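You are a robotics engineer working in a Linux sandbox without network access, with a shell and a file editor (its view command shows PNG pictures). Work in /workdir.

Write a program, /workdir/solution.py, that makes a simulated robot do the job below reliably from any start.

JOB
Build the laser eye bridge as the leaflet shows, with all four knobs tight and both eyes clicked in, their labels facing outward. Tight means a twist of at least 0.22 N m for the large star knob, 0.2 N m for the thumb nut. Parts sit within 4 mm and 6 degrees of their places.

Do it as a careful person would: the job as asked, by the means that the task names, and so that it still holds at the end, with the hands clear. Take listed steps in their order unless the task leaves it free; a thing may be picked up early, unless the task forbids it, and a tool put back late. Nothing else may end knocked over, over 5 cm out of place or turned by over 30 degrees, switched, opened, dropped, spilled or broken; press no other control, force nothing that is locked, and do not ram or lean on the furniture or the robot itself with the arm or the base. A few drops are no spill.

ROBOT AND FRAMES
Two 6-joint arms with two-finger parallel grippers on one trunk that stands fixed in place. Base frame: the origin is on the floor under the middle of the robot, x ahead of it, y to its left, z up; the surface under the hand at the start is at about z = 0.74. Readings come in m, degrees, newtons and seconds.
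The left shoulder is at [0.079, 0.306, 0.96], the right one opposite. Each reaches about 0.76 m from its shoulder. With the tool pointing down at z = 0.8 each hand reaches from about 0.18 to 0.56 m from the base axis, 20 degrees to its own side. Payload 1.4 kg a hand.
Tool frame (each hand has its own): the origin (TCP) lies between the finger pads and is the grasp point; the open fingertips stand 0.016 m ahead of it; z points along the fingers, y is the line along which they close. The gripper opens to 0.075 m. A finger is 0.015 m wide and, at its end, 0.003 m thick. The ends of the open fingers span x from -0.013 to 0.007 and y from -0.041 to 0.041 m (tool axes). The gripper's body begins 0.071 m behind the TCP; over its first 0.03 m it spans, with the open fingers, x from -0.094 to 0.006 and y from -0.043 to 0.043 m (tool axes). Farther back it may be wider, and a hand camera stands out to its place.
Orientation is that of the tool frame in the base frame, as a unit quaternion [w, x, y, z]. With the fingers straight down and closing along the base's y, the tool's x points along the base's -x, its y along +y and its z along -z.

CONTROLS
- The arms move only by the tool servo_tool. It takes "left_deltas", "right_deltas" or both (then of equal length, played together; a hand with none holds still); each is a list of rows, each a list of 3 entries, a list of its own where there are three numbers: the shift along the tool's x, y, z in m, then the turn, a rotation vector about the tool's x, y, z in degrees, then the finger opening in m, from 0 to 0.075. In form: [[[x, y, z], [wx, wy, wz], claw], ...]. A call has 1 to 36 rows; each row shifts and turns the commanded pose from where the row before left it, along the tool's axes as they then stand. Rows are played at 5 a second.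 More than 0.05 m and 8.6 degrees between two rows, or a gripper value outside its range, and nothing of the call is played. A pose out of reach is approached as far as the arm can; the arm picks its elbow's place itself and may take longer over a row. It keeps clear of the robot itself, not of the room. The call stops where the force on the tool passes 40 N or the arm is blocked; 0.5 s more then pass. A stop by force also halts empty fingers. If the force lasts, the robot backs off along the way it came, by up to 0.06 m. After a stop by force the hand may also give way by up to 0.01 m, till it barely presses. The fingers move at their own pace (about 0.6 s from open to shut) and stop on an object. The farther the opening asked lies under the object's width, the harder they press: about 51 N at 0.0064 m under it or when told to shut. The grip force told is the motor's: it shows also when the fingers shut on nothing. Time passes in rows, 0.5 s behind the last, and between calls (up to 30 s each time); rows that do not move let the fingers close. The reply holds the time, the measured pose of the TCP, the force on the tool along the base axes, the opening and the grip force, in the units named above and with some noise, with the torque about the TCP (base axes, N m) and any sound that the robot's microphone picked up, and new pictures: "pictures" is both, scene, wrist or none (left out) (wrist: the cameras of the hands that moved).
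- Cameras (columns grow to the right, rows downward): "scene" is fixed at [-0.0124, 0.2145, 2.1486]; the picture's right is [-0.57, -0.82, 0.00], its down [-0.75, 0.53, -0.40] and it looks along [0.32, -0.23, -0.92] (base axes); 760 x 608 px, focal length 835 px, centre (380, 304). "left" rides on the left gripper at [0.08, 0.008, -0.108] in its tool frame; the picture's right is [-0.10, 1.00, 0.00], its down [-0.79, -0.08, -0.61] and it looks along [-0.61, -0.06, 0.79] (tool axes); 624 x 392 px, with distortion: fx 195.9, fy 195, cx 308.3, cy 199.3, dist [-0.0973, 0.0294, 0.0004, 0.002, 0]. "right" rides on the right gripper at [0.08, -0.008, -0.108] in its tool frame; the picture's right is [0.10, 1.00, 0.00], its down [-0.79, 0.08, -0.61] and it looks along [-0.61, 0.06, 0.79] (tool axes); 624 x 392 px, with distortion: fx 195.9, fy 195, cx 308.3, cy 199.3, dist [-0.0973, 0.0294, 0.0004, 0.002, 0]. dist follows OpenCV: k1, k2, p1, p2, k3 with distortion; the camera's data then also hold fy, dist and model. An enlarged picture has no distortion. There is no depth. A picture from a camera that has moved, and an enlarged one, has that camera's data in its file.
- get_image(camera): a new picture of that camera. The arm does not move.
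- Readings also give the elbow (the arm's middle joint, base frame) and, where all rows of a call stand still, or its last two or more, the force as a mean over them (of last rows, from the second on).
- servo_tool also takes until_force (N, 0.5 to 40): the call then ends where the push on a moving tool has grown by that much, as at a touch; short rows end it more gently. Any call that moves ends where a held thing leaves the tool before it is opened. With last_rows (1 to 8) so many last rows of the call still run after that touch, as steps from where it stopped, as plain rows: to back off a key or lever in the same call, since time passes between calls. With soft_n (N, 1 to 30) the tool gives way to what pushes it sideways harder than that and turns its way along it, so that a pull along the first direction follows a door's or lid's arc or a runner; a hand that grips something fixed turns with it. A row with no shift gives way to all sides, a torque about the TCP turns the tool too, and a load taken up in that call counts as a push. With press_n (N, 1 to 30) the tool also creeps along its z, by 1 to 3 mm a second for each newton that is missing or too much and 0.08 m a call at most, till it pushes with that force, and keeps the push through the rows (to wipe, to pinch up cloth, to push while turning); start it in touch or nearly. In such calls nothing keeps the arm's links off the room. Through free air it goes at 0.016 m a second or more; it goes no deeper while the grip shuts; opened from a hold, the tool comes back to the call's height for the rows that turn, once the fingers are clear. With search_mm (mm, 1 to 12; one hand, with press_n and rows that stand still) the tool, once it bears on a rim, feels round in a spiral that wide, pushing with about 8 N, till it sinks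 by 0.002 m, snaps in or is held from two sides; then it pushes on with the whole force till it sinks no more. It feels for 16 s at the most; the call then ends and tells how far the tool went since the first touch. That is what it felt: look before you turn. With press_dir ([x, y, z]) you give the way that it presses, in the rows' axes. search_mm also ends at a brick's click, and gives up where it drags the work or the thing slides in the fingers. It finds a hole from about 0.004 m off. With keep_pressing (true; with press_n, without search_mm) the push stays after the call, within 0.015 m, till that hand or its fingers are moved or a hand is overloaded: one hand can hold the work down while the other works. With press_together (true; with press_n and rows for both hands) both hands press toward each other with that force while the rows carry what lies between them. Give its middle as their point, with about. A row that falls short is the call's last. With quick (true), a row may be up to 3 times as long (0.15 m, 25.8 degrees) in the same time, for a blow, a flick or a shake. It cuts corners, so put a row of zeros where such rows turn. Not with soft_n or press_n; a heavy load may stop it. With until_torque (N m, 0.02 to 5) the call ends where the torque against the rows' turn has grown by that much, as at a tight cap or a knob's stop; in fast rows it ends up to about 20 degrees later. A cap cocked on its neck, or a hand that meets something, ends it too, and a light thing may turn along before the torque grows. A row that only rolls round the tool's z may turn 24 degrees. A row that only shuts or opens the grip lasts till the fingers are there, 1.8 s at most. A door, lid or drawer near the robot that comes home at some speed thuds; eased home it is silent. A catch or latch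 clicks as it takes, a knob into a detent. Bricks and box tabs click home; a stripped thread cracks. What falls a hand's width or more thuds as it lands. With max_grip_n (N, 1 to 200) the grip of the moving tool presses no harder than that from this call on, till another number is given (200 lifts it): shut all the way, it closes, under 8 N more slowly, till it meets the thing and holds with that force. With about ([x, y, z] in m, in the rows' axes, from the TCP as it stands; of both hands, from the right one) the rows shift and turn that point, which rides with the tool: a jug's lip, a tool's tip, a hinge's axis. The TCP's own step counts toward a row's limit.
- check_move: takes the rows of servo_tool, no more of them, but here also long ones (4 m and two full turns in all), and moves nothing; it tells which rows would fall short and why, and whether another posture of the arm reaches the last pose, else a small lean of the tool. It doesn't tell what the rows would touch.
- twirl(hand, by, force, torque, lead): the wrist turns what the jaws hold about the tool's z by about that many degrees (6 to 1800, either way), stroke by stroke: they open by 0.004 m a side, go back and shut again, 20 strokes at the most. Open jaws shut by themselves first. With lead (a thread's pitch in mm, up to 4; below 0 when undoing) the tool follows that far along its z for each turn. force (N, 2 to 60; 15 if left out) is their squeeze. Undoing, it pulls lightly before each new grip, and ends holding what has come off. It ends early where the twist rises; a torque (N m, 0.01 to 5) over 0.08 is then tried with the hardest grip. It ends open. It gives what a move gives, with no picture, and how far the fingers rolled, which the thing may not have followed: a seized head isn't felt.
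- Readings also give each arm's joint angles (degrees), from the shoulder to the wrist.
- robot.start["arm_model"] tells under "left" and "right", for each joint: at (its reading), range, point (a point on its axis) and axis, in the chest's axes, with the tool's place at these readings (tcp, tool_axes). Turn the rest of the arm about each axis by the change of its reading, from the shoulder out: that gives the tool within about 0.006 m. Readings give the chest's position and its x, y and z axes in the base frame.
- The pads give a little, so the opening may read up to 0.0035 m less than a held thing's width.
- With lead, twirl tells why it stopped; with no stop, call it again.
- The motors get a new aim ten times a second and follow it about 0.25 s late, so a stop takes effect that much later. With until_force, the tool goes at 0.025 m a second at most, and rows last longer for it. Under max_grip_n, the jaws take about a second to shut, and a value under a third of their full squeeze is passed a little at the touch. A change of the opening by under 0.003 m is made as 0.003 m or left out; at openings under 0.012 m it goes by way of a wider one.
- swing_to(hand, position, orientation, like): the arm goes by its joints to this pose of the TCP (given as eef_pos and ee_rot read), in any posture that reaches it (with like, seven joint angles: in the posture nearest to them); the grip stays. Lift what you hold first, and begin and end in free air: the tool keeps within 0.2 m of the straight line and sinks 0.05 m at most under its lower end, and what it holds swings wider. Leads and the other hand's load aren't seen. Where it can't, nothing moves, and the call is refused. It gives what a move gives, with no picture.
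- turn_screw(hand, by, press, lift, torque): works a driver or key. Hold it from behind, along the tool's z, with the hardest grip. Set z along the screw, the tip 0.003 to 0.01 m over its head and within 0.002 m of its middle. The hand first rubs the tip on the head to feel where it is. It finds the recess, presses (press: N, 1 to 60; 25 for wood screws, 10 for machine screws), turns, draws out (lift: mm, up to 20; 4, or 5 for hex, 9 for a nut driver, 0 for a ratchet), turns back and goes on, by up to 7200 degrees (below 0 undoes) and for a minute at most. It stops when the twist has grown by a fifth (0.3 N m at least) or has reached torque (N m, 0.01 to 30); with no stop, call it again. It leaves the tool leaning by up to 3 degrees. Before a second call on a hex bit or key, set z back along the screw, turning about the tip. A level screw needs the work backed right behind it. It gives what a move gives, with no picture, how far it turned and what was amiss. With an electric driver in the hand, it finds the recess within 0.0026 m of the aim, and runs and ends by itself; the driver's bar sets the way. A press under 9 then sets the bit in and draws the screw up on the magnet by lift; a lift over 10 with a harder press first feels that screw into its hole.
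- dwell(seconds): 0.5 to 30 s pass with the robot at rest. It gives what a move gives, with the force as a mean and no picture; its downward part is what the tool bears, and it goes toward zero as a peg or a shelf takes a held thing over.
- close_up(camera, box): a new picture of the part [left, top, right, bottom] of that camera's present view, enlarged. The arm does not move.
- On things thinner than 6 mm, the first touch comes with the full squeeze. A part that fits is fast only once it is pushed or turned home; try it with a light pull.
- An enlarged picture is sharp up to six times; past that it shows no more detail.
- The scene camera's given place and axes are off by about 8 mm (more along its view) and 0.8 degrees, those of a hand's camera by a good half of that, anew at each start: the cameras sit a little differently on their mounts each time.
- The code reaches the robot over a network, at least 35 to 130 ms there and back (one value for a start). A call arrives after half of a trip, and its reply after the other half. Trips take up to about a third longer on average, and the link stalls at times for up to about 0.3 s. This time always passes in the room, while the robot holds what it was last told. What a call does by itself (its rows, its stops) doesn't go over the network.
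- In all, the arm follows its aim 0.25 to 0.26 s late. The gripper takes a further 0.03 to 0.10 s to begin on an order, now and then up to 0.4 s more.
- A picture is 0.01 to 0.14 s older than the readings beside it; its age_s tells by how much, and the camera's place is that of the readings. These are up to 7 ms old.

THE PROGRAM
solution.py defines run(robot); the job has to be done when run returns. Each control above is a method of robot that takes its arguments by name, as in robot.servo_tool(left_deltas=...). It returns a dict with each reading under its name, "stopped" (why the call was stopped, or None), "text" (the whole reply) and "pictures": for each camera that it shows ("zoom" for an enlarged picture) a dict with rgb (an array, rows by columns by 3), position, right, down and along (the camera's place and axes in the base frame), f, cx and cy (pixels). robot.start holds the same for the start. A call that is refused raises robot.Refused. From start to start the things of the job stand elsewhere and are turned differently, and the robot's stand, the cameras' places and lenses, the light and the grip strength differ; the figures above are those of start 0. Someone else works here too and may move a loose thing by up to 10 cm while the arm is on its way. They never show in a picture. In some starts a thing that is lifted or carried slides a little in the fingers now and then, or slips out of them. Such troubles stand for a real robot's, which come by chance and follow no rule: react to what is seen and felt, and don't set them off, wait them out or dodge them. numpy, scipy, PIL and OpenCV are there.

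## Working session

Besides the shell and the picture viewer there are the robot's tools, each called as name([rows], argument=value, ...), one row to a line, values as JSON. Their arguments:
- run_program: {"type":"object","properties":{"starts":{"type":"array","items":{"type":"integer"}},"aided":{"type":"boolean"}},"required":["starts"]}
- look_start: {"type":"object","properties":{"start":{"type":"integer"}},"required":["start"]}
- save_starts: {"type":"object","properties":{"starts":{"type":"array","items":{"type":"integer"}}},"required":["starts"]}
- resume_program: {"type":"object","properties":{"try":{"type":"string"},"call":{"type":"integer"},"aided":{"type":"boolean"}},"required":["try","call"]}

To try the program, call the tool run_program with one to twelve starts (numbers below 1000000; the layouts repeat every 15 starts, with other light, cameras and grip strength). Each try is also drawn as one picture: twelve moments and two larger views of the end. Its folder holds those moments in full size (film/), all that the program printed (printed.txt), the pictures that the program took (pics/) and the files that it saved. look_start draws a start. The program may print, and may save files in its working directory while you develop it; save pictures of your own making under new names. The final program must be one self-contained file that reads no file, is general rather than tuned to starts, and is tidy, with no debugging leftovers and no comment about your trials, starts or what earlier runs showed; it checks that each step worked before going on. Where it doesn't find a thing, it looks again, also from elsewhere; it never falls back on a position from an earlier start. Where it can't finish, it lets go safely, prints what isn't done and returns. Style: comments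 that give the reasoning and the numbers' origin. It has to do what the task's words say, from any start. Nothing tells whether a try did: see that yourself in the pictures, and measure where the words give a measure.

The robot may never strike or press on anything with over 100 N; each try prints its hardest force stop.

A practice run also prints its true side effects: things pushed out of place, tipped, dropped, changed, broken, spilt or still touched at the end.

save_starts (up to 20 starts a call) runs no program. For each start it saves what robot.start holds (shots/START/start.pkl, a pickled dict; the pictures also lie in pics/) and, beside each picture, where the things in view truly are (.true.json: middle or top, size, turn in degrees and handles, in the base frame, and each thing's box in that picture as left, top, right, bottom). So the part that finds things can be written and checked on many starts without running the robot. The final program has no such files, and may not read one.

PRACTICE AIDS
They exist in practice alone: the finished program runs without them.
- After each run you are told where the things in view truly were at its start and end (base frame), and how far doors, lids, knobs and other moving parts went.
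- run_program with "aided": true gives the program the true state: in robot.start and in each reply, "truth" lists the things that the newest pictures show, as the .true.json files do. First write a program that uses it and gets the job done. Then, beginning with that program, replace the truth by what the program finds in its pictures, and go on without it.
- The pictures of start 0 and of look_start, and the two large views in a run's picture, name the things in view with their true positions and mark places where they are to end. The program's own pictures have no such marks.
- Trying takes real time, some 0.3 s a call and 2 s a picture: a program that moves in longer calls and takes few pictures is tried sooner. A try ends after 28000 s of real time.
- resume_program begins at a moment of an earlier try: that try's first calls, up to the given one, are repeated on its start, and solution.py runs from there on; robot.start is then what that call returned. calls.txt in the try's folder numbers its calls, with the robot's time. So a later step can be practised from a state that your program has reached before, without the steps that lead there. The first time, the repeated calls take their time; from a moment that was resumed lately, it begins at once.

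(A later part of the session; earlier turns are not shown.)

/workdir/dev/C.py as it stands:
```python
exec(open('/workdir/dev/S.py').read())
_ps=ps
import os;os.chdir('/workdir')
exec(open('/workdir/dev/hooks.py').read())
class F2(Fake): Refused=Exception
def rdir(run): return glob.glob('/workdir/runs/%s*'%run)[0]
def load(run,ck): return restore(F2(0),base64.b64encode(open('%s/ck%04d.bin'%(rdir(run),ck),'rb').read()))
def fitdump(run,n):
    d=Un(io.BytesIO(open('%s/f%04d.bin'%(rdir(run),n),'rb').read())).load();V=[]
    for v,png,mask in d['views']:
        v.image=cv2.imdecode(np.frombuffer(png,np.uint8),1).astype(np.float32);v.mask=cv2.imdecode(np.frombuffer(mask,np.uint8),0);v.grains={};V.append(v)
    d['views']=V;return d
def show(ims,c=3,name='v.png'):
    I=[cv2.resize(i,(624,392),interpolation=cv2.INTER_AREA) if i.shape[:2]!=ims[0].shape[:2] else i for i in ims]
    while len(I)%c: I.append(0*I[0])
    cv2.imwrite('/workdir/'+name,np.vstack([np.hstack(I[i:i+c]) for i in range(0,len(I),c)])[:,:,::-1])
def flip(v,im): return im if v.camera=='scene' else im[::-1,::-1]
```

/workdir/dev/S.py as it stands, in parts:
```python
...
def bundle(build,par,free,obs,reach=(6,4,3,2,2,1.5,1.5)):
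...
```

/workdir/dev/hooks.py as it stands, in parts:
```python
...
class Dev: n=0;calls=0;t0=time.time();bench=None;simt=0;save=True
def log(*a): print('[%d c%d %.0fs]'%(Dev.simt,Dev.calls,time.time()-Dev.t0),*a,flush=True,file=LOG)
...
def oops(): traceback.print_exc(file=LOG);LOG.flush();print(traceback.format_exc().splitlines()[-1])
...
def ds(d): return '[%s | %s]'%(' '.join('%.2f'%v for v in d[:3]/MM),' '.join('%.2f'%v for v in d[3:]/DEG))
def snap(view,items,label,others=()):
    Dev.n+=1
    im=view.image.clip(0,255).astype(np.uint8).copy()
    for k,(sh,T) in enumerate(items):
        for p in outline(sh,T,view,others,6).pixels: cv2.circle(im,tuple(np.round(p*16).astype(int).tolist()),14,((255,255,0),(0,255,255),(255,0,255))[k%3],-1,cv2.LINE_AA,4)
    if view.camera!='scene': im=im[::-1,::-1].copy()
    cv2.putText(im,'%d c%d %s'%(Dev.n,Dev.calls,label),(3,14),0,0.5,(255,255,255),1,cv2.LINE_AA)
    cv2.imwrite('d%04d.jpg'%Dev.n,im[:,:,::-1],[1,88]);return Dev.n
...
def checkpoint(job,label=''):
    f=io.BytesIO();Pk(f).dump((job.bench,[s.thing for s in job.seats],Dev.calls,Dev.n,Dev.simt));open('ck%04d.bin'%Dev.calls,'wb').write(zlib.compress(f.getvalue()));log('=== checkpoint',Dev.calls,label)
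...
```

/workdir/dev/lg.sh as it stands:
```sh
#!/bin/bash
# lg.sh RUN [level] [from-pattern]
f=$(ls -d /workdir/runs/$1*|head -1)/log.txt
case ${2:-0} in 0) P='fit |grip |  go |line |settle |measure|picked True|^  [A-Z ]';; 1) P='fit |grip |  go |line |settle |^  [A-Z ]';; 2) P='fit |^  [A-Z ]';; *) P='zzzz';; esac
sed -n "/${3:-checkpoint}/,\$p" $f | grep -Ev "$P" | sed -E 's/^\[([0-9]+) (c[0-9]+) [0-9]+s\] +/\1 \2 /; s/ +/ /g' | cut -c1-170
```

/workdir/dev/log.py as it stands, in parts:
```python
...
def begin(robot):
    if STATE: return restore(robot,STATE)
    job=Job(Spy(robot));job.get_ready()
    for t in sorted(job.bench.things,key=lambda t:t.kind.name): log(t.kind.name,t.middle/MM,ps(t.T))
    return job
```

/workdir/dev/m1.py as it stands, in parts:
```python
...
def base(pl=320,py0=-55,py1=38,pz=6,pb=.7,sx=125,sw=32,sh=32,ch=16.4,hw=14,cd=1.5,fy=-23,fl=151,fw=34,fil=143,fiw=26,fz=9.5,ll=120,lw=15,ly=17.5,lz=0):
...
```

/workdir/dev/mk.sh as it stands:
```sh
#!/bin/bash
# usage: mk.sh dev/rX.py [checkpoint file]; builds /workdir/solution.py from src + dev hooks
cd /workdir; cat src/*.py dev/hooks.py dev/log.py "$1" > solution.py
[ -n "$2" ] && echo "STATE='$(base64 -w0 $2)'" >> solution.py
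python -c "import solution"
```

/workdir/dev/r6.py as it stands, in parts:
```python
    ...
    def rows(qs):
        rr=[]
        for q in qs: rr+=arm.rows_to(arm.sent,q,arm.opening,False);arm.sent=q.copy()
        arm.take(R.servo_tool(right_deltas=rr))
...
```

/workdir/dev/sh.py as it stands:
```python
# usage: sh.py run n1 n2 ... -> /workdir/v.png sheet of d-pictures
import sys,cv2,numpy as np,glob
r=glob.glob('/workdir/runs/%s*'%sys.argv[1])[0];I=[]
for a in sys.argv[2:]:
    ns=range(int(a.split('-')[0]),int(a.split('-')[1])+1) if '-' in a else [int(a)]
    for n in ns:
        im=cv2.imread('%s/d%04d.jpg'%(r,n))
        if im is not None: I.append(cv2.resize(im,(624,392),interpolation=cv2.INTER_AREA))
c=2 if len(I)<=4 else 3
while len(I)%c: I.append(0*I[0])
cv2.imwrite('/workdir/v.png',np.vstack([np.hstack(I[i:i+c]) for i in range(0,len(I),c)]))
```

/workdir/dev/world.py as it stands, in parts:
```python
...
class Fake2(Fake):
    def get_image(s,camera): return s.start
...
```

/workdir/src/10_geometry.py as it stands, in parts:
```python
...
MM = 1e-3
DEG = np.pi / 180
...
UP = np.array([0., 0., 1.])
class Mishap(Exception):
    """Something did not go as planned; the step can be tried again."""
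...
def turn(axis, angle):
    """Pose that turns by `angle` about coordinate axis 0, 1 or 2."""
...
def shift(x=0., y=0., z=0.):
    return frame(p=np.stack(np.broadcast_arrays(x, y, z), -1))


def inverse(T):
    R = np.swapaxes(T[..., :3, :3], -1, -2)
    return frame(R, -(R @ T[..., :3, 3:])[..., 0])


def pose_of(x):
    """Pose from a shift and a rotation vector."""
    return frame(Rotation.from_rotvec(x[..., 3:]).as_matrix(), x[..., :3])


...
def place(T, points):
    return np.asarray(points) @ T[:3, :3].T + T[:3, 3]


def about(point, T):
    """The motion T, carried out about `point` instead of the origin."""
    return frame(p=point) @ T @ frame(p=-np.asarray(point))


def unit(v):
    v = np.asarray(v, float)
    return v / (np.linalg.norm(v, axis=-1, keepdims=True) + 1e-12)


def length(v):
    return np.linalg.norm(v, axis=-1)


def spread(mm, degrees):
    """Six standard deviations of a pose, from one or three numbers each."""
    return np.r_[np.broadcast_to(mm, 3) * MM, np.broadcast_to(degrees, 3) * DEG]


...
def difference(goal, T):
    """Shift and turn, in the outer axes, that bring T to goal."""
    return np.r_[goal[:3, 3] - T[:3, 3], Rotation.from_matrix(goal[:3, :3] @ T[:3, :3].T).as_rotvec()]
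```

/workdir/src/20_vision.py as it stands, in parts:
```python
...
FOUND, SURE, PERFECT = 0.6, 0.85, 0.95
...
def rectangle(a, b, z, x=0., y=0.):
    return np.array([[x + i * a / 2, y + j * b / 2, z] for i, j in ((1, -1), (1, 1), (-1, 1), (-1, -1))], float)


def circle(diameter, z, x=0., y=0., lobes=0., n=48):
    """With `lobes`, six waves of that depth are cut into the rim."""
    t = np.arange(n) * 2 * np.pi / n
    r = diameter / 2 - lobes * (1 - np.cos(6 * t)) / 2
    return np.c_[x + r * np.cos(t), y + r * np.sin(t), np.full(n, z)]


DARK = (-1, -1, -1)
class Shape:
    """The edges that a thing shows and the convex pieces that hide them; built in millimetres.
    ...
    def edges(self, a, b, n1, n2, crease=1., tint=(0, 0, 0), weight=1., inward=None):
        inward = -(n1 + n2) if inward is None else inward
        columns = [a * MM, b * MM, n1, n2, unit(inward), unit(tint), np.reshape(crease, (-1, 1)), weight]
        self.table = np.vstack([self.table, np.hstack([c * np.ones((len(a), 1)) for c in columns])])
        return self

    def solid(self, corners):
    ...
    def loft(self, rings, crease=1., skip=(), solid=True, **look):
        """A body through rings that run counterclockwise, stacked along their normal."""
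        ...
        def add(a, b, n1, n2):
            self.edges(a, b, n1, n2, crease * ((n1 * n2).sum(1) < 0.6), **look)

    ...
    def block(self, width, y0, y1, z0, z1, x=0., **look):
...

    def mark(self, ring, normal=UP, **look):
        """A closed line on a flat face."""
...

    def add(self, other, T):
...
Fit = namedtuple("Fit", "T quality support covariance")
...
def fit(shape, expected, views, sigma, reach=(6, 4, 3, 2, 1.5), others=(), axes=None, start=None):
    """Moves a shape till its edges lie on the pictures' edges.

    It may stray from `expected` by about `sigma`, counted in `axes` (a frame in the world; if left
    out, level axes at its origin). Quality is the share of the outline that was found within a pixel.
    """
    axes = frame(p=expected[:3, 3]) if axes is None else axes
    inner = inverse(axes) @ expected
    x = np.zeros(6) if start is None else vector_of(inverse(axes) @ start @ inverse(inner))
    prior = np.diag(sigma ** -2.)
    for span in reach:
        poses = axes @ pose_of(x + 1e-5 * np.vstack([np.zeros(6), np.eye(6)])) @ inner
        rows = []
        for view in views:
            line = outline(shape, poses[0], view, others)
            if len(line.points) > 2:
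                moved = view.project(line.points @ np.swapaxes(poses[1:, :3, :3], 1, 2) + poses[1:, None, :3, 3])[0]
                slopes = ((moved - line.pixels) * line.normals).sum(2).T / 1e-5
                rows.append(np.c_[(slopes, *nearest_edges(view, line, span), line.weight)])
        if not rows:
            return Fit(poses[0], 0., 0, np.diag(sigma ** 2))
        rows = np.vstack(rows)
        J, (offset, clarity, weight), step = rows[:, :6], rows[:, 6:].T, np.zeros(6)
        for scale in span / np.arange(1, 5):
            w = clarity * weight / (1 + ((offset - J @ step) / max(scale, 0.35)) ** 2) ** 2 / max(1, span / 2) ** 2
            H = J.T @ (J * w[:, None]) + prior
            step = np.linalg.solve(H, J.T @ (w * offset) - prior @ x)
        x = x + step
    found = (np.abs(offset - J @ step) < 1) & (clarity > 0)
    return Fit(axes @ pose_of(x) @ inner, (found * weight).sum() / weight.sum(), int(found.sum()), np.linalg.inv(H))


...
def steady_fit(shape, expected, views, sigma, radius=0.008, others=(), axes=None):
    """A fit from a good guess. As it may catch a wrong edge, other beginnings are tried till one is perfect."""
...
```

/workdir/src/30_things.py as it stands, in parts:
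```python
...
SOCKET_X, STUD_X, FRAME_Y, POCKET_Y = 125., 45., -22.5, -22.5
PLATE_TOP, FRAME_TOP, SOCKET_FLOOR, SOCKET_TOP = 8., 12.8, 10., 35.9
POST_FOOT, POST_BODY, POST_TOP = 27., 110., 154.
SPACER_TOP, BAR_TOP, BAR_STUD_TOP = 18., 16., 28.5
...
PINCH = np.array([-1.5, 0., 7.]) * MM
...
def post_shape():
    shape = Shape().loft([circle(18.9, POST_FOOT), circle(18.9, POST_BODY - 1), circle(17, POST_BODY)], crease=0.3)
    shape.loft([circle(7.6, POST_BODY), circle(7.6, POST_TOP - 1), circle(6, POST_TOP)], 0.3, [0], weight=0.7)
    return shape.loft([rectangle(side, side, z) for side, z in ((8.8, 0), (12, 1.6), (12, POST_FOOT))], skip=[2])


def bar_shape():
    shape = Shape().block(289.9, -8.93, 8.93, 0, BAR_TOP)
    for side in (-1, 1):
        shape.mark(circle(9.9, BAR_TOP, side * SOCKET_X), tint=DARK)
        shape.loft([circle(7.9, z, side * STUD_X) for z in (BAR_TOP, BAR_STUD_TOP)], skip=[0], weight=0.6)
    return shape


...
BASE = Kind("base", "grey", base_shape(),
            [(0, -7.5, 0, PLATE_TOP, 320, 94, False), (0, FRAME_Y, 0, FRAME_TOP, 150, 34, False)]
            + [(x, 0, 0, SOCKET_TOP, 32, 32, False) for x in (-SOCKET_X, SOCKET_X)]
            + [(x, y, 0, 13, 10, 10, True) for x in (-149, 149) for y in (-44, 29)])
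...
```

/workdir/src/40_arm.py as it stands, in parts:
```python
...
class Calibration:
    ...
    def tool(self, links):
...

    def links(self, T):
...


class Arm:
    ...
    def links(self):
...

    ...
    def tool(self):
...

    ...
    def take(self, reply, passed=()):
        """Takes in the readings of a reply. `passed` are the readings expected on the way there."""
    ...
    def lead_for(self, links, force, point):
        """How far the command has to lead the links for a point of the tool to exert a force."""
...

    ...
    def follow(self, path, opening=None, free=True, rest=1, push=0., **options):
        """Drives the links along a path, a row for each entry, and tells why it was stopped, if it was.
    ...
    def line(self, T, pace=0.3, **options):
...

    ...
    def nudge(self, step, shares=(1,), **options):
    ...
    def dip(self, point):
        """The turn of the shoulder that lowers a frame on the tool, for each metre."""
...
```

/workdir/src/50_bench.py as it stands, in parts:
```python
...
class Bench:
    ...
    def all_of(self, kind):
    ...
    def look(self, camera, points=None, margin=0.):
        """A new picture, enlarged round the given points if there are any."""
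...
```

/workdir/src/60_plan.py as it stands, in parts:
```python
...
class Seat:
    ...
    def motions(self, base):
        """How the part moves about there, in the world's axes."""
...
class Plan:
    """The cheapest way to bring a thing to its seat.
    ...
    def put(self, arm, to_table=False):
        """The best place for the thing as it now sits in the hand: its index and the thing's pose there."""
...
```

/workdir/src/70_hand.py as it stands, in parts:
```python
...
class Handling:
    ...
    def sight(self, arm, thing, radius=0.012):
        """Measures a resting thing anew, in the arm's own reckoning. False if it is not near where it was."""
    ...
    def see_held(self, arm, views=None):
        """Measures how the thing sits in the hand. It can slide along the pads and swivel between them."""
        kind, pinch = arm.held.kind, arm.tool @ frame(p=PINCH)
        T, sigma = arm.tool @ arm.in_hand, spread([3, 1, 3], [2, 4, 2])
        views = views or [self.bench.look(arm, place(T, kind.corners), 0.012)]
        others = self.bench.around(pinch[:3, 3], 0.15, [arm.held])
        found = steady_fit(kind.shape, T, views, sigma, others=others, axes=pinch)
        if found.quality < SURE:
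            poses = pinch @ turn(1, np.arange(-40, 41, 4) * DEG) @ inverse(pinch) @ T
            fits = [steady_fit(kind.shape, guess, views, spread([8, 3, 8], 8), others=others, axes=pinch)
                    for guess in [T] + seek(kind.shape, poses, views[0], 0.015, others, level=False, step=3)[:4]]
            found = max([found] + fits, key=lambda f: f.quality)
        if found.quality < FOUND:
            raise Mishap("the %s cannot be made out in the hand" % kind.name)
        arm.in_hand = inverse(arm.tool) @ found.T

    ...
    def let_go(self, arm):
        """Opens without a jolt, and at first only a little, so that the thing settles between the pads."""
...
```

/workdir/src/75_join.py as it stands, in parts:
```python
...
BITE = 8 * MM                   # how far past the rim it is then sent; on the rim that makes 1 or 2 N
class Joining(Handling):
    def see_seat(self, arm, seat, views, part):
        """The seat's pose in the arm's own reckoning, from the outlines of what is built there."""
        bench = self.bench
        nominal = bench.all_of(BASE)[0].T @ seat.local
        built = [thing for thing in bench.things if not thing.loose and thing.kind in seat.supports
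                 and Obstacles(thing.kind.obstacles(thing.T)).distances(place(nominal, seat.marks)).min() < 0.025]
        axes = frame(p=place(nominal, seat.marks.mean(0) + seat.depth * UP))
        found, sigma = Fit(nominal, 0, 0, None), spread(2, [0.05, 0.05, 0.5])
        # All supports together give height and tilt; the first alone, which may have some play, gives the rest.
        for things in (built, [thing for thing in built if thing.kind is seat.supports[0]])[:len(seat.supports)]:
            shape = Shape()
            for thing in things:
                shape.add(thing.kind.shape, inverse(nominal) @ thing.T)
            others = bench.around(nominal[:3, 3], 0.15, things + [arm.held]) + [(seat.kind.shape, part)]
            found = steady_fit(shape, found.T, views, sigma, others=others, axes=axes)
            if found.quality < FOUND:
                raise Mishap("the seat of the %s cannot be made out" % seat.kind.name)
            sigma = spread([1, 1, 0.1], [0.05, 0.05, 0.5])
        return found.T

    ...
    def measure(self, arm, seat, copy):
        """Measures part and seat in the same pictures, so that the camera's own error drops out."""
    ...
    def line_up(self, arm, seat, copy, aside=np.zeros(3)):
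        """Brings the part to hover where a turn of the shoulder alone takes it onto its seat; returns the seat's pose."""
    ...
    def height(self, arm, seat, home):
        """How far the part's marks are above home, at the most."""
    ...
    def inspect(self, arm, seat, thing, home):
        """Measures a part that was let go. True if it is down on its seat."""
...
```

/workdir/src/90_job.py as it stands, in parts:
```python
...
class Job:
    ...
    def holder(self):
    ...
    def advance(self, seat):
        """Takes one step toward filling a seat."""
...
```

View /workdir/v.png

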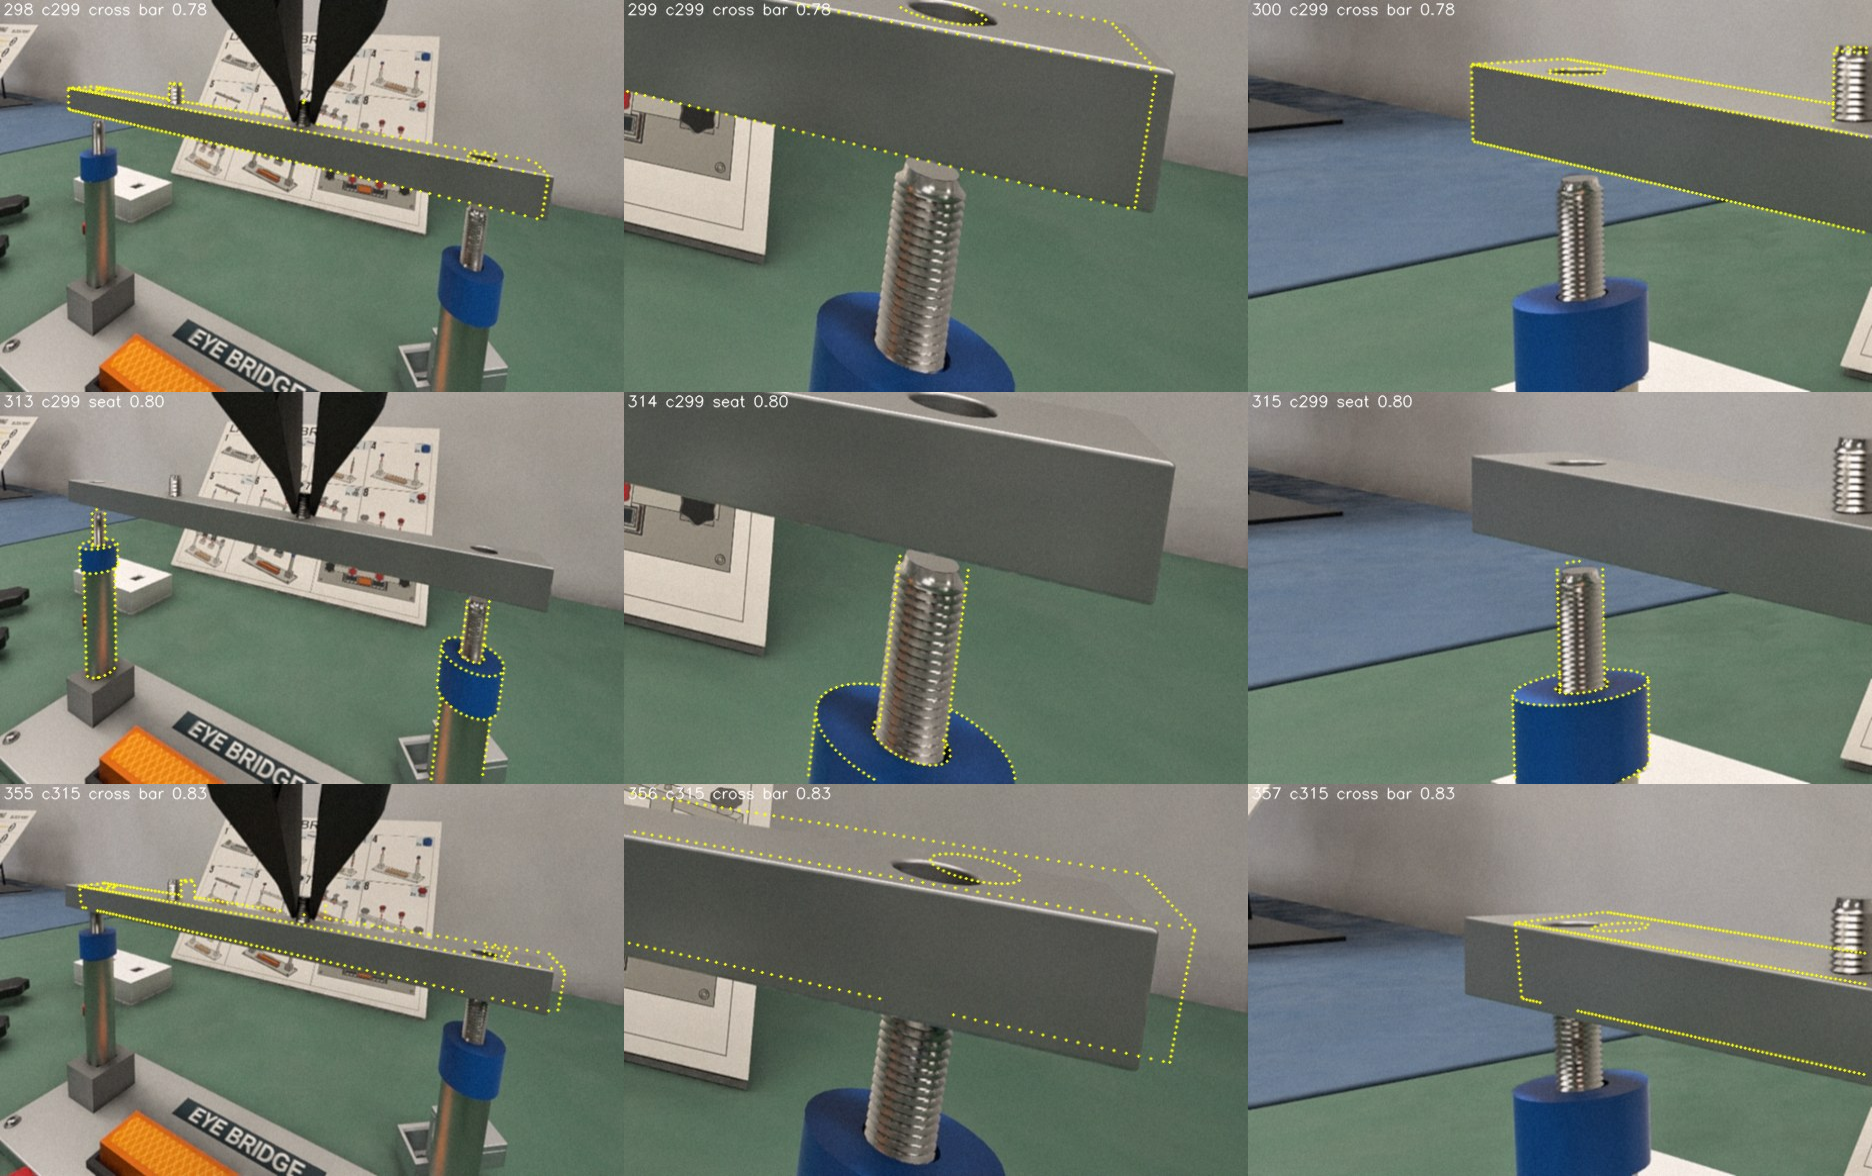

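```bash
cd /workdir; python - <<'E'
p='src/20_vision.py';s=open(p).read()
s=s.replace('''        columns = [a * MM, b * MM, n1, n2, unit(inward), unit(tint), np.reshape(crease, (-1, 1)), weight]
        self.table = np.vstack([self.table, np.hstack([c * np.ones((len(a), 1)) for c in columns])])
        return self
''','''        # Long edges count less for their length, and are cut up so that perspective spreads their points evenly.
        pieces = np.ceil(length(b - a) / 30 + 1e-9).astype(int)
        columns = [a * MM, b * MM, n1, n2, unit(inward), unit(tint), np.reshape(crease, (-1, 1)),
                   weight / np.sqrt(pieces[:, None])]
        for row, count in zip(np.hstack([c * np.ones((len(a), 1)) for c in columns]), pieces):
            cuts = np.linspace(row[:3], row[3:6], count + 1)
            self.table = np.vstack([self.table, np.c_[cuts[:-1], cuts[1:], np.tile(row[6:], (count, 1))]])
        return self
''')
s=s.replace('''        J, (offset, clarity, weight), step = rows[:, :6], rows[:, 6:].T, np.zeros(6)
''','''        J, (offset, clarity, weight), step = rows[:, :6], rows[:, 6:].T, np.zeros(6)
        weight = weight * min(1, 100 / weight.sum())        # neighbours err alike, so more points add nothing
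''')
s=s.replace('''    return Fit(axes @ pose_of(x) @ inner, (found * weight).sum() / weight.sum(), int(found.sum()), np.linalg.inv(H))
''','''    leverage = weight * (J @ np.linalg.inv(J.T @ (J * weight[:, None]) + prior) * J).sum(1)
    quality = found @ (weight / weight.sum() + leverage / leverage.sum()) / 2
    return Fit(axes @ pose_of(x) @ inner, quality, int(found.sum()), np.linalg.inv(H))
''')
s=s.replace('''Quality is the share of the outline that was found within a pixel.
''','''Quality is the share of the outline that was found within a pixel;
    the few points that alone fix some direction, like the ends of a bar, count more.
''')
open(p,'w').write(s)
E
cat > dev/t18.py <<'E'
exec(open('/workdir/dev/C.py').read())
import inspect,re
def dumps(run,name,minq=0):
    out=[];seen=set()
    for l in open(rdir(run)+'/log.txt'):
        m=re.search(r'(c\d+) .*fit (.*) q ([\d.]+) .*pic (\d+)',l)
        if m and m[2]==name and m[1] not in seen and float(m[3])>minq: seen.add(m[1]);out.append(int(m[4]))
    return out
def go(build,obs,fixed=(),reach=(6,4,3,2,2,1.5)):
    par={k:v.default for k,v in inspect.signature(build).parameters.items()}
    bundle(build,par,[k for k in par if k not in fixed],obs,reach)
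if __name__=='__main__':
    def bar(L=290,W=18,H=16,c=0.5,hd=9.9,sd=7.7,st=28.5,tip=6):
        sh=Shape().loft([rectangle(L-l,W-l,z) for l,z in((2*c,0),(0,c),(0,H-c),(2*c,H))],0)
        for side in (-1,1):
            sh.mark(circle(hd,H,side*125),tint=DARK);sh.loft([circle(d,z,side*45) for d,z in((sd,H),(sd,st-1),(tip,st))],0,skip=[0],weight=.6)
        return sh
    obs=[]
    for n in dumps('021','cross bar'):
        d=fitdump('021',n);f=steady_fit(bar(),d['r'],d['views'],spread(5,3),others=d['k'].get('others',()));print(n,'%.2f'%f.quality,ds(difference(f.T,d['r'])));obs.append([d['views'],f.T,d['k'].get('others',()),spread(5,3)])
    go(bar,obs,('tip',),(3,2,2,1.5))
    def post(PF=27,PB=111,PT=154,D=18.9,c=1,sd=7.6,tip=6,tc=1.,fw=12,fc=1.6):
        shape = Shape().loft([circle(D,PF), circle(D,PB-c), circle(D-2*c,PB)], crease=0.3)
        shape.loft([circle(sd,PB), circle(sd,PT-tc), circle(tip,PT)], 0.3, [0], weight=0.7)
        return shape.loft([rectangle(side, side, z) for side, z in ((fw-2*fc, 0), (fw, fc), (fw,PF))], skip=[2])
    obs=[]
    for run in('020','019_start2'):
      for n in dumps(run,'post',.7):
        d=fitdump(run,n);obs.append([d['views'],d['r'],d['k'].get('others',()),spread(5,3)])
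    for run in('020','021'):
      for n in dumps(run,'seat',.7):
        d=fitdump(run,n)
        if len(d['shape'].hulls)==3: obs.append([d['views'],d['r']@shift(z=-.110),d['k'].get('others',()),spread(5,.3)])
    print(len(obs));go(post,obs,('PT',))
E
time python dev/t18.py
```

```text
219 0.85 [-0.10 0.02 0.28 | 0.02 0.79 -0.06]
220 0.81 [-1.08 0.68 0.57 | -0.19 1.17 -0.61]
221 0.86 [-2.25 1.59 0.69 | -0.29 1.54 -1.21]
222 0.89 [-1.70 1.15 0.51 | -0.20 0.98 -0.85]
223 0.71 [-1.05 0.63 0.30 | -0.14 0.97 -0.51]
247 0.79 [-1.07 0.67 0.30 | -0.14 0.87 -0.54]
271 0.77 [-1.74 0.60 0.47 | -0.00 0.85 -0.05]
295 0.80 [-1.50 -0.88 0.41 | -0.11 0.82 -0.40]
319 0.77 [-2.22 0.73 0.59 | 0.05 1.45 0.03]
343 0.75 [-2.07 0.72 0.66 | -0.00 0.61 -0.04]
367 0.83 [-0.33 0.29 0.24 | -0.10 -0.14 -0.23]
med 0.173 L=290.22(0.03) W=17.76(0.04) H=15.90(0.01) c=0.07(0.01) hd=9.31(0.02) sd=7.93(0.06) st=28.52(0.02)
32
med 0.214 PF=27.33(0.09) PB=110.80(0.12) D=18.85(0.02) c=0.46(0.16) sd=7.22(0.01) tip=6.07(0.06) tc=1.60(0.12) fw=12.07(0.01) fc=2.06(0.07)
real	0m9.504s
user	0m9.458s
sys	0m0.148s
```

```bash
cd /workdir; python - <<'E'
p='src/30_things.py';s=open(p).read()
s=s.replace("POST_FOOT, POST_BODY, POST_TOP = 27., 110., 154.","POST_FOOT, POST_BODY, POST_TOP = 27.2, 111., 154.")
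s=s.replace("circle(18.9, POST_BODY - 1), circle(17, POST_BODY)], crease=0.3)","circle(18.9, POST_BODY - 0.5), circle(17.9, POST_BODY)], crease=0.3)")
s=s.replace("circle(7.6, POST_BODY), circle(7.6, POST_TOP - 1), circle(6, POST_TOP)","circle(7.4, POST_BODY), circle(7.4, POST_TOP - 1.5), circle(6, POST_TOP)")
s=s.replace("((8.8, 0), (12, 1.6), (12, POST_FOOT))","((8.3, 0), (12, 1.9), (12, POST_FOOT))")
s=s.replace("Shape().block(289.9, -8.93, 8.93, 0, BAR_TOP)","Shape().block(290, -8.9, 8.9, 0, BAR_TOP, crease=0.4)")
s=s.replace("shape.mark(circle(9.9, BAR_TOP, side * SOCKET_X), tint=DARK)","shape.mark(circle(9.5, BAR_TOP, side * SOCKET_X), tint=DARK, weight=0.6)")
open(p,'w').write(s)
p='src/75_join.py';s=open(p).read()
s=s.replace("sigma = spread([1, 1, 0.1], [0.05, 0.05, 0.5])","sigma = spread([0.6, 0.6, 0.1], 0.05)")
open(p,'w').write(s)
p='src/70_hand.py';s=open(p).read()
s=s.replace('''            found = max([found] + fits, key=lambda f: f.quality)
        if found.quality < FOUND:
            raise Mishap("the %s cannot be made out in''','''            found = max([found] + fits, key=lambda f: f.quality + 0.05 * (f is found))
        if found.quality < FOUND:
            raise Mishap("the %s cannot be made out in''')
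open(p,'w').write(s)
E
cat > dev/r9.py <<'E'
def tr(robot,arm,name='large star knob'):
    r=robot.get_image(camera=arm.name)
    for t in r.get('truth',[]):
        if t['name']==name and t['centre'][2]>0.85: log('TRUTH',{k:v for k,v in t.items() if k not in('box','size','name')})
def run(robot):
    job=begin(robot);Dev.v=2;seat=job.seats[6];b=job.bench;h=job.hands;R=b.robot
    try:
        while not job.holder(): job.advance(seat)
        checkpoint(job,'held');arm=job.holder();index,T=Plan(b,arm.held,seat).put(arm);base=b.all_of(BASE)[0].T;copy=inverse(base@seat.local)@T
        b.go(arm,arm.true.links(seat.motions(base)[1]@T@inverse(arm.in_hand)))
        home=h.line_up(arm,seat,copy);tr(R,arm)
        arm.nudge((h.height(arm,seat,home)-seat.depth+BITE)*arm.dip(arm.in_hand),np.linspace(0,1,7)[1:],free=False,rest=2)
        home=h.measure(arm,seat,copy);tr(R,arm);log(arm.reply['text'])
        b.home=home;checkpoint(job,'on')
        c=place(arm.tool@arm.in_hand,[0,0,0]);T0=arm.tool;arm.aim=arm.links
        for a in range(10,71,10):
            l=arm.true.links(about(c,turn(2,-np.array([a-5,a])*DEG))@T0)
            arm.follow(l,free=False,rest=2,push=arm.lead_for(l[-1],-3*UP,PINCH))
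            log('A',a,ds(difference(arm.tool,about(c,turn(2,-a*DEG))@T0)),arm.reply[arm.name+'_contact_force'],arm.reply[arm.name+'_moment']);tr(R,arm)
        home=h.measure(arm,seat,copy)
        th=arm.held;th.T=arm.tool@arm.in_hand;h.let_go(arm);h.sight(arm,th);tr(R,arm)
    except Exception: oops()
    checkpoint(job,'end')
E
dev/mk.sh dev/r9.py runs/021_start2/ck0324.bin
```

```text
(no output)
```

resume_program(try="021_start2", call=324, aided=true)

```text
start 2: the program ran to its end; ended at 440 s after 10 calls; force stops 0; side effects: none; picture: runs/022_start2/film.png
truly, at the start (base frame, m): cross bar middle [0.675, -0.198, 0.754], turned 86.0 degrees; bridge post middle [0.63, 0.32, 0.823], turned -90.0 degrees; height spacer middle [0.357, 0.082, 0.749], turned -174.0 degrees; sensor hanger middle [0.536, -0.247, 0.769], turned -32.0 degrees; bridge post middle [0.63, 0.26, 0.823], turned -90.0 degrees; height spacer middle [0.604, 0.416, 0.749], turned 30.0 degrees; sensor hanger middle [0.564, -0.13, 0.769], turned 123.0 degrees; reflector strip middle [0.389, -0.473, 0.748], turned 136.0 degrees; large star knob middle [0.486, 0.276, 0.753], turned -149.0 degrees; thumb nut middle [0.432, 0.082, 0.753], turned 0.0 degrees; laser eye middle [0.237, -0.171, 0.748], turned 25.0 degrees; large star knob middle [0.535, 0.358, 0.753], turned -169.0 degrees; thumb nut middle [0.562, 0.231, 0.753], turned 74.0 degrees; laser eye middle [0.356, -0.147, 0.748], turned 157.0 degrees
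truly, at the end (base frame, m): cross bar middle [0.505, 0.001, 0.893], turned 90.0 degrees; bridge post middle [0.505, -0.125, 0.827], turned -90.0 degrees; height spacer middle [0.506, -0.125, 0.87], turned 152.0 degrees; sensor hanger middle [0.536, -0.247, 0.769], turned -32.0 degrees; bridge post middle [0.505, 0.125, 0.827], turned -90.0 degrees; height spacer middle [0.506, 0.125, 0.87], turned 1.0 degrees; sensor hanger middle [0.564, -0.13, 0.769], turned 123.0 degrees; reflector strip middle [0.483, 0.0, 0.756], turned -90.0 degrees; large star knob middle [0.486, 0.276, 0.753], turned -149.0 degrees; thumb nut middle [0.432, 0.082, 0.753], turned 0.0 degrees; laser eye middle [0.237, -0.171, 0.748], turned 25.0 degrees; large star knob middle [0.546, 0.38, 0.757], turned 160.0 degrees; thumb nut middle [0.562, 0.231, 0.753], turned 74.0 degrees; laser eye middle [0.356, -0.147, 0.748], turned 157.0 degrees; leaflet middle [0.839, 0.109, 0.873], turned -86.0 degrees
<run_path>.Mishap: the left hand was stopped: stopped in row 5 (left hand): the held thing left the tool; the commanded pose is now the measured one
```

```bash
cd /workdir; dev/lg.sh 022 3; ls runs/022_start2/d*
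```

```text
422 c324 === checkpoint 324 star knob
422 c324 PICK star knob [529.71 361.43 758.18] left cost 5.2 tilt 55 open 52 pinch [-0. -0. 21.]
428 c325 go right [-52. 5. 97. 69. -1. -7.] err [ 0.18 -0.65 -0.37 0.52 0.3 0.18] 6s
433 c327 grip 52.0 -> 51.6 0.1 moved [-0.40 0.25 -0.39 | -0.01 -0.19 0.01]
433 c327 go left [ -3. 35. 118. -18. -36. -28.] err [ 0.06 -0.06 -0.23 0.18 -0.08 0.06] 11s
433 c328 fit star knob q 0.91 n 208 [1.19 -0.46 -0.01 | -0.22 0.24 -0.53] pic 370
435 c329 line err [-0.38 -0.25 -0.54 | -0.12 0.16 -0.03] F [-1.3, -0.9, 1.5] sag [ 0.07 -0.1 0.04 -0.31 0.06 -0. ]
435 c330 fit star knob q 0.74 n 181 [-0.15 0.04 -0.38 | 0.13 -0.00 -0.59] pic 371
437 c331 line err [-0.91 0.20 -1.17 | 0.23 0.28 -0.12] F [0.1, -1.0, 2.0] sag [ 0.06 -0.06 0.06 -0.33 0.03 0.11]
437 c331 settle [-0.91 0.20 -1.17 | 0.23 0.28 -0.12] -> [-0.91 0.20 -1.17 | 0.23 0.28 -0.12] True 0
437 c332 fit star knob q 0.83 n 198 [-0.67 -0.90 0.15 | -0.24 0.23 0.27] pic 372
438 c333 grip 0.0 -> 33.6 57.9 moved [-0.16 0.12 -0.32 | 0.07 0.11 -0.09]
440 c334 STOPPED servo_tool stopped in row 5 (left hand): the held thing left the tool; the commanded pose is now the measured one
Traceback (most recent call last):
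 File "solution.py", line 2140, in run
 while not job.holder(): job.advance(seat)
 ~~~~~~~~~~~^^^^^^
 File "solution.py", line 2052, in <lambda>
 h=lambda *a,**k:g(f,*a,**k)
 ~^^^^^^^^^^
 File "solution.py", line 2127, in _
 checkpoint(self,seat.kind.name+(' held' if self.holder() else ''));return f(self,seat)
 ~^^^^^^^^^^^
 File "solution.py", line 2015, in advance
 self.hands.pick(thing, choice)
 ~~~~~~~~~~~~~~~^^^^^^^^^^^^^^^
 File "solution.py", line 2052, in <lambda>
 h=lambda *a,**k:g(f,*a,**k)
 ~^^^^^^^^^^
 File "solution.py", line 2115, in _
 r=f(self,th,c);log(' picked',r,'moved',ds(difference(th.T,T)),'in hand pinch',place(inverse(c.arm.in_hand),PINCH)/MM if r else '');return r
 File "solution.py", line 1814, in pick
 self.rise(arm)
 ~~~~~~~~~^^^^^
 File "solution.py", line 1845, in rise
 arm.line(arm.true.tool(self.above(arm, arm.tool, arm.width)))
 ~~~~~~~~^^^^^^^^^^^^^^^^^^^^^^^^^^^^^^^^^^^^^^^^^^^^^^^^^^^^^
 File "solution.py", line 2052, in <lambda>
 h=lambda *a,**k:g(f,*a,**k)
 ~^^^^^^^^^^
 File "solution.py", line 2103, in _
 r=f(self,T,*a,**k);log(' line',k.get('free',''),'err',ds(difference(T,self.tool)),'F',self.reply[self.name+'_contact_force'],'sag',self.sag/DEG);return r
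 File "solution.py", line 1034, in line
 raise Mishap("the %s hand was stopped: %s" % (self.name, stopped))
<run_path>.Mishap: the left hand was stopped: stopped in row 5 (left hand): the held thing left the tool; the commanded pose is now the measured one
440 c334 === checkpoint 334 end
runs/022_start2/d0370.jpg
runs/022_start2/d0371.jpg
runs/022_start2/d0372.jpg
```

```bash
cd /workdir; ls runs/022_start2/film | tail -4; python - <<'E'
import cv2,glob,numpy as np
f=sorted(glob.glob('/workdir/runs/022_start2/film/*'))
a=[cv2.resize(cv2.imread('/workdir/runs/022_start2/d%04d.jpg'%n),(624,392)) for n in (370,372)]
b=[cv2.resize(cv2.imread(x),(624,392)) for x in f[-2:]]
cv2.imwrite('/workdir/v.png',np.vstack([np.hstack(a),np.hstack(b)]))
E
```

```text
08_406s.png
09_429s.png
10_429s.png
11_440s.png
```

View /workdir/v.png

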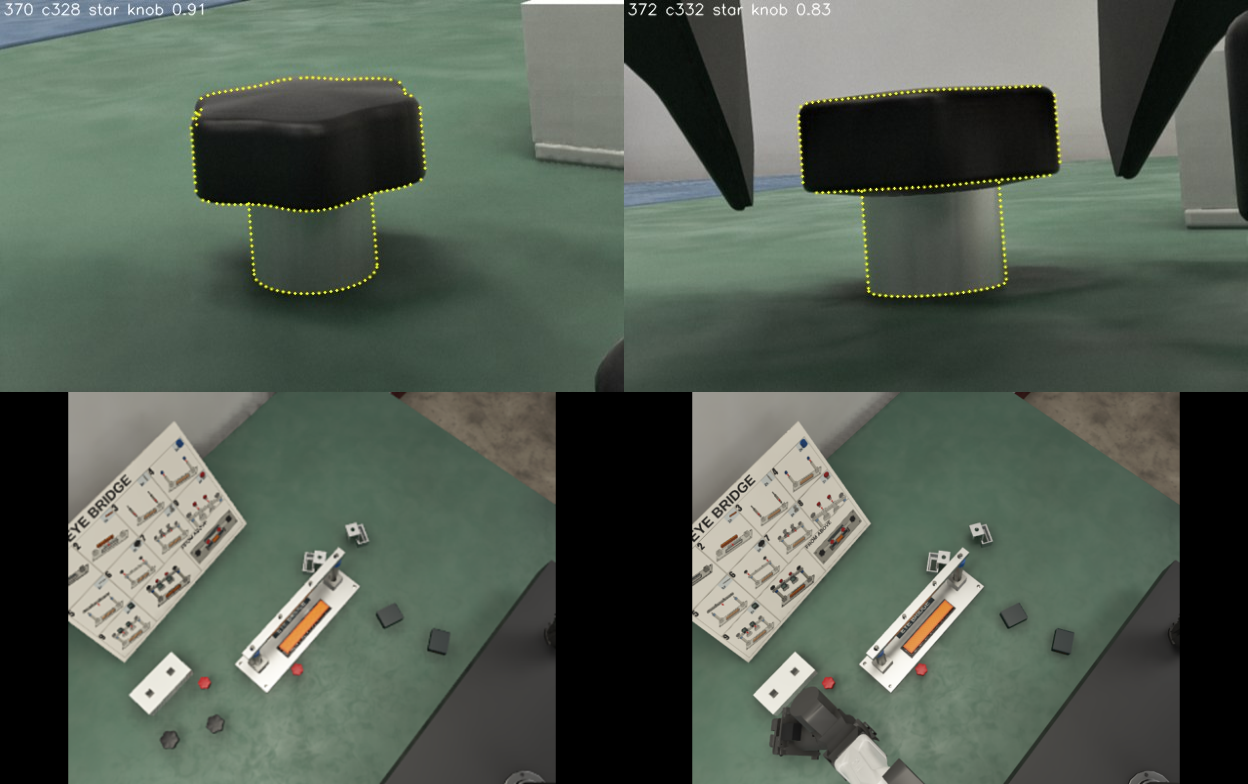

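```bash
cd /workdir; cat > dev/r10.py <<'E'
def run(robot):
    job=begin(robot);Dev.v=1;seat=job.seats[6];b=job.bench;h=job.hands;R=b.robot
    def rise(arm):
        for k in range(6):
            v=b.look(arm,[place(arm.tool,PINCH)],0.035);snap(v,[],'%d w %.1f'%(k,arm.width/MM))
            if k<2: arm.take(R.dwell(seconds=2))
            else: arm.line(shift(z=.008)@arm.tool,.1)
    h.rise=rise
    try: job.advance(seat)
    except Exception: oops()
E
dev/mk.sh dev/r10.py runs/021_start2/ck0324.bin
```

```text
(no output)
```

resume_program(try="021_start2", call=324)

```text
start 2: the program ran to its end; ended at 451 s after 22 calls; force stops 0; side effects: bridge knob is still touched; picture: runs/023_start2/film.png
truly, at the start (base frame, m): cross bar middle [0.675, -0.198, 0.754], turned 86.0 degrees; bridge post middle [0.63, 0.32, 0.823], turned -90.0 degrees; height spacer middle [0.357, 0.082, 0.749], turned -174.0 degrees; sensor hanger middle [0.536, -0.247, 0.769], turned -32.0 degrees; bridge post middle [0.63, 0.26, 0.823], turned -90.0 degrees; height spacer middle [0.604, 0.416, 0.749], turned 30.0 degrees; sensor hanger middle [0.564, -0.13, 0.769], turned 123.0 degrees; reflector strip middle [0.389, -0.473, 0.748], turned 136.0 degrees; large star knob middle [0.486, 0.276, 0.753], turned -149.0 degrees; thumb nut middle [0.432, 0.082, 0.753], turned 0.0 degrees; laser eye middle [0.237, -0.171, 0.748], turned 25.0 degrees; large star knob middle [0.535, 0.358, 0.753], turned -169.0 degrees; thumb nut middle [0.562, 0.231, 0.753], turned 74.0 degrees; laser eye middle [0.356, -0.147, 0.748], turned 157.0 degrees
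truly, at the end (base frame, m): cross bar middle [0.505, 0.001, 0.893], turned 90.0 degrees; bridge post middle [0.505, -0.125, 0.827], turned -90.0 degrees; height spacer middle [0.506, -0.125, 0.87], turned 152.0 degrees; sensor hanger middle [0.536, -0.247, 0.769], turned -32.0 degrees; bridge post middle [0.505, 0.125, 0.827], turned -90.0 degrees; height spacer middle [0.506, 0.125, 0.87], turned 1.0 degrees; sensor hanger middle [0.564, -0.13, 0.769], turned 123.0 degrees; reflector strip middle [0.483, 0.0, 0.756], turned -90.0 degrees; large star knob middle [0.486, 0.276, 0.753], turned -149.0 degrees; thumb nut middle [0.432, 0.082, 0.753], turned 0.0 degrees; laser eye middle [0.237, -0.171, 0.748], turned 25.0 degrees; large star knob middle [0.536, 0.357, 0.783], turned -169.0 degrees; thumb nut middle [0.562, 0.231, 0.753], turned 74.0 degrees; laser eye middle [0.356, -0.147, 0.748], turned 157.0 degrees; leaflet middle [0.839, 0.109, 0.873], turned -86.0 degrees
```

```bash
cd /workdir; python dev/sh.py 023 370 372 373 375; dev/lg.sh 023 1
```

```text
422 c324 === checkpoint 324 star knob
422 c324 PICK star knob [529.71 361.43 758.18] left cost 5.2 tilt 55 open 52 pinch [-0. -0. 21.]
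450 c346 picked True moved [0.17 -1.13 -0.51 | 0.09 -0.00 2.92] in hand pinch [ 2.3 -0.04 21.95]
```

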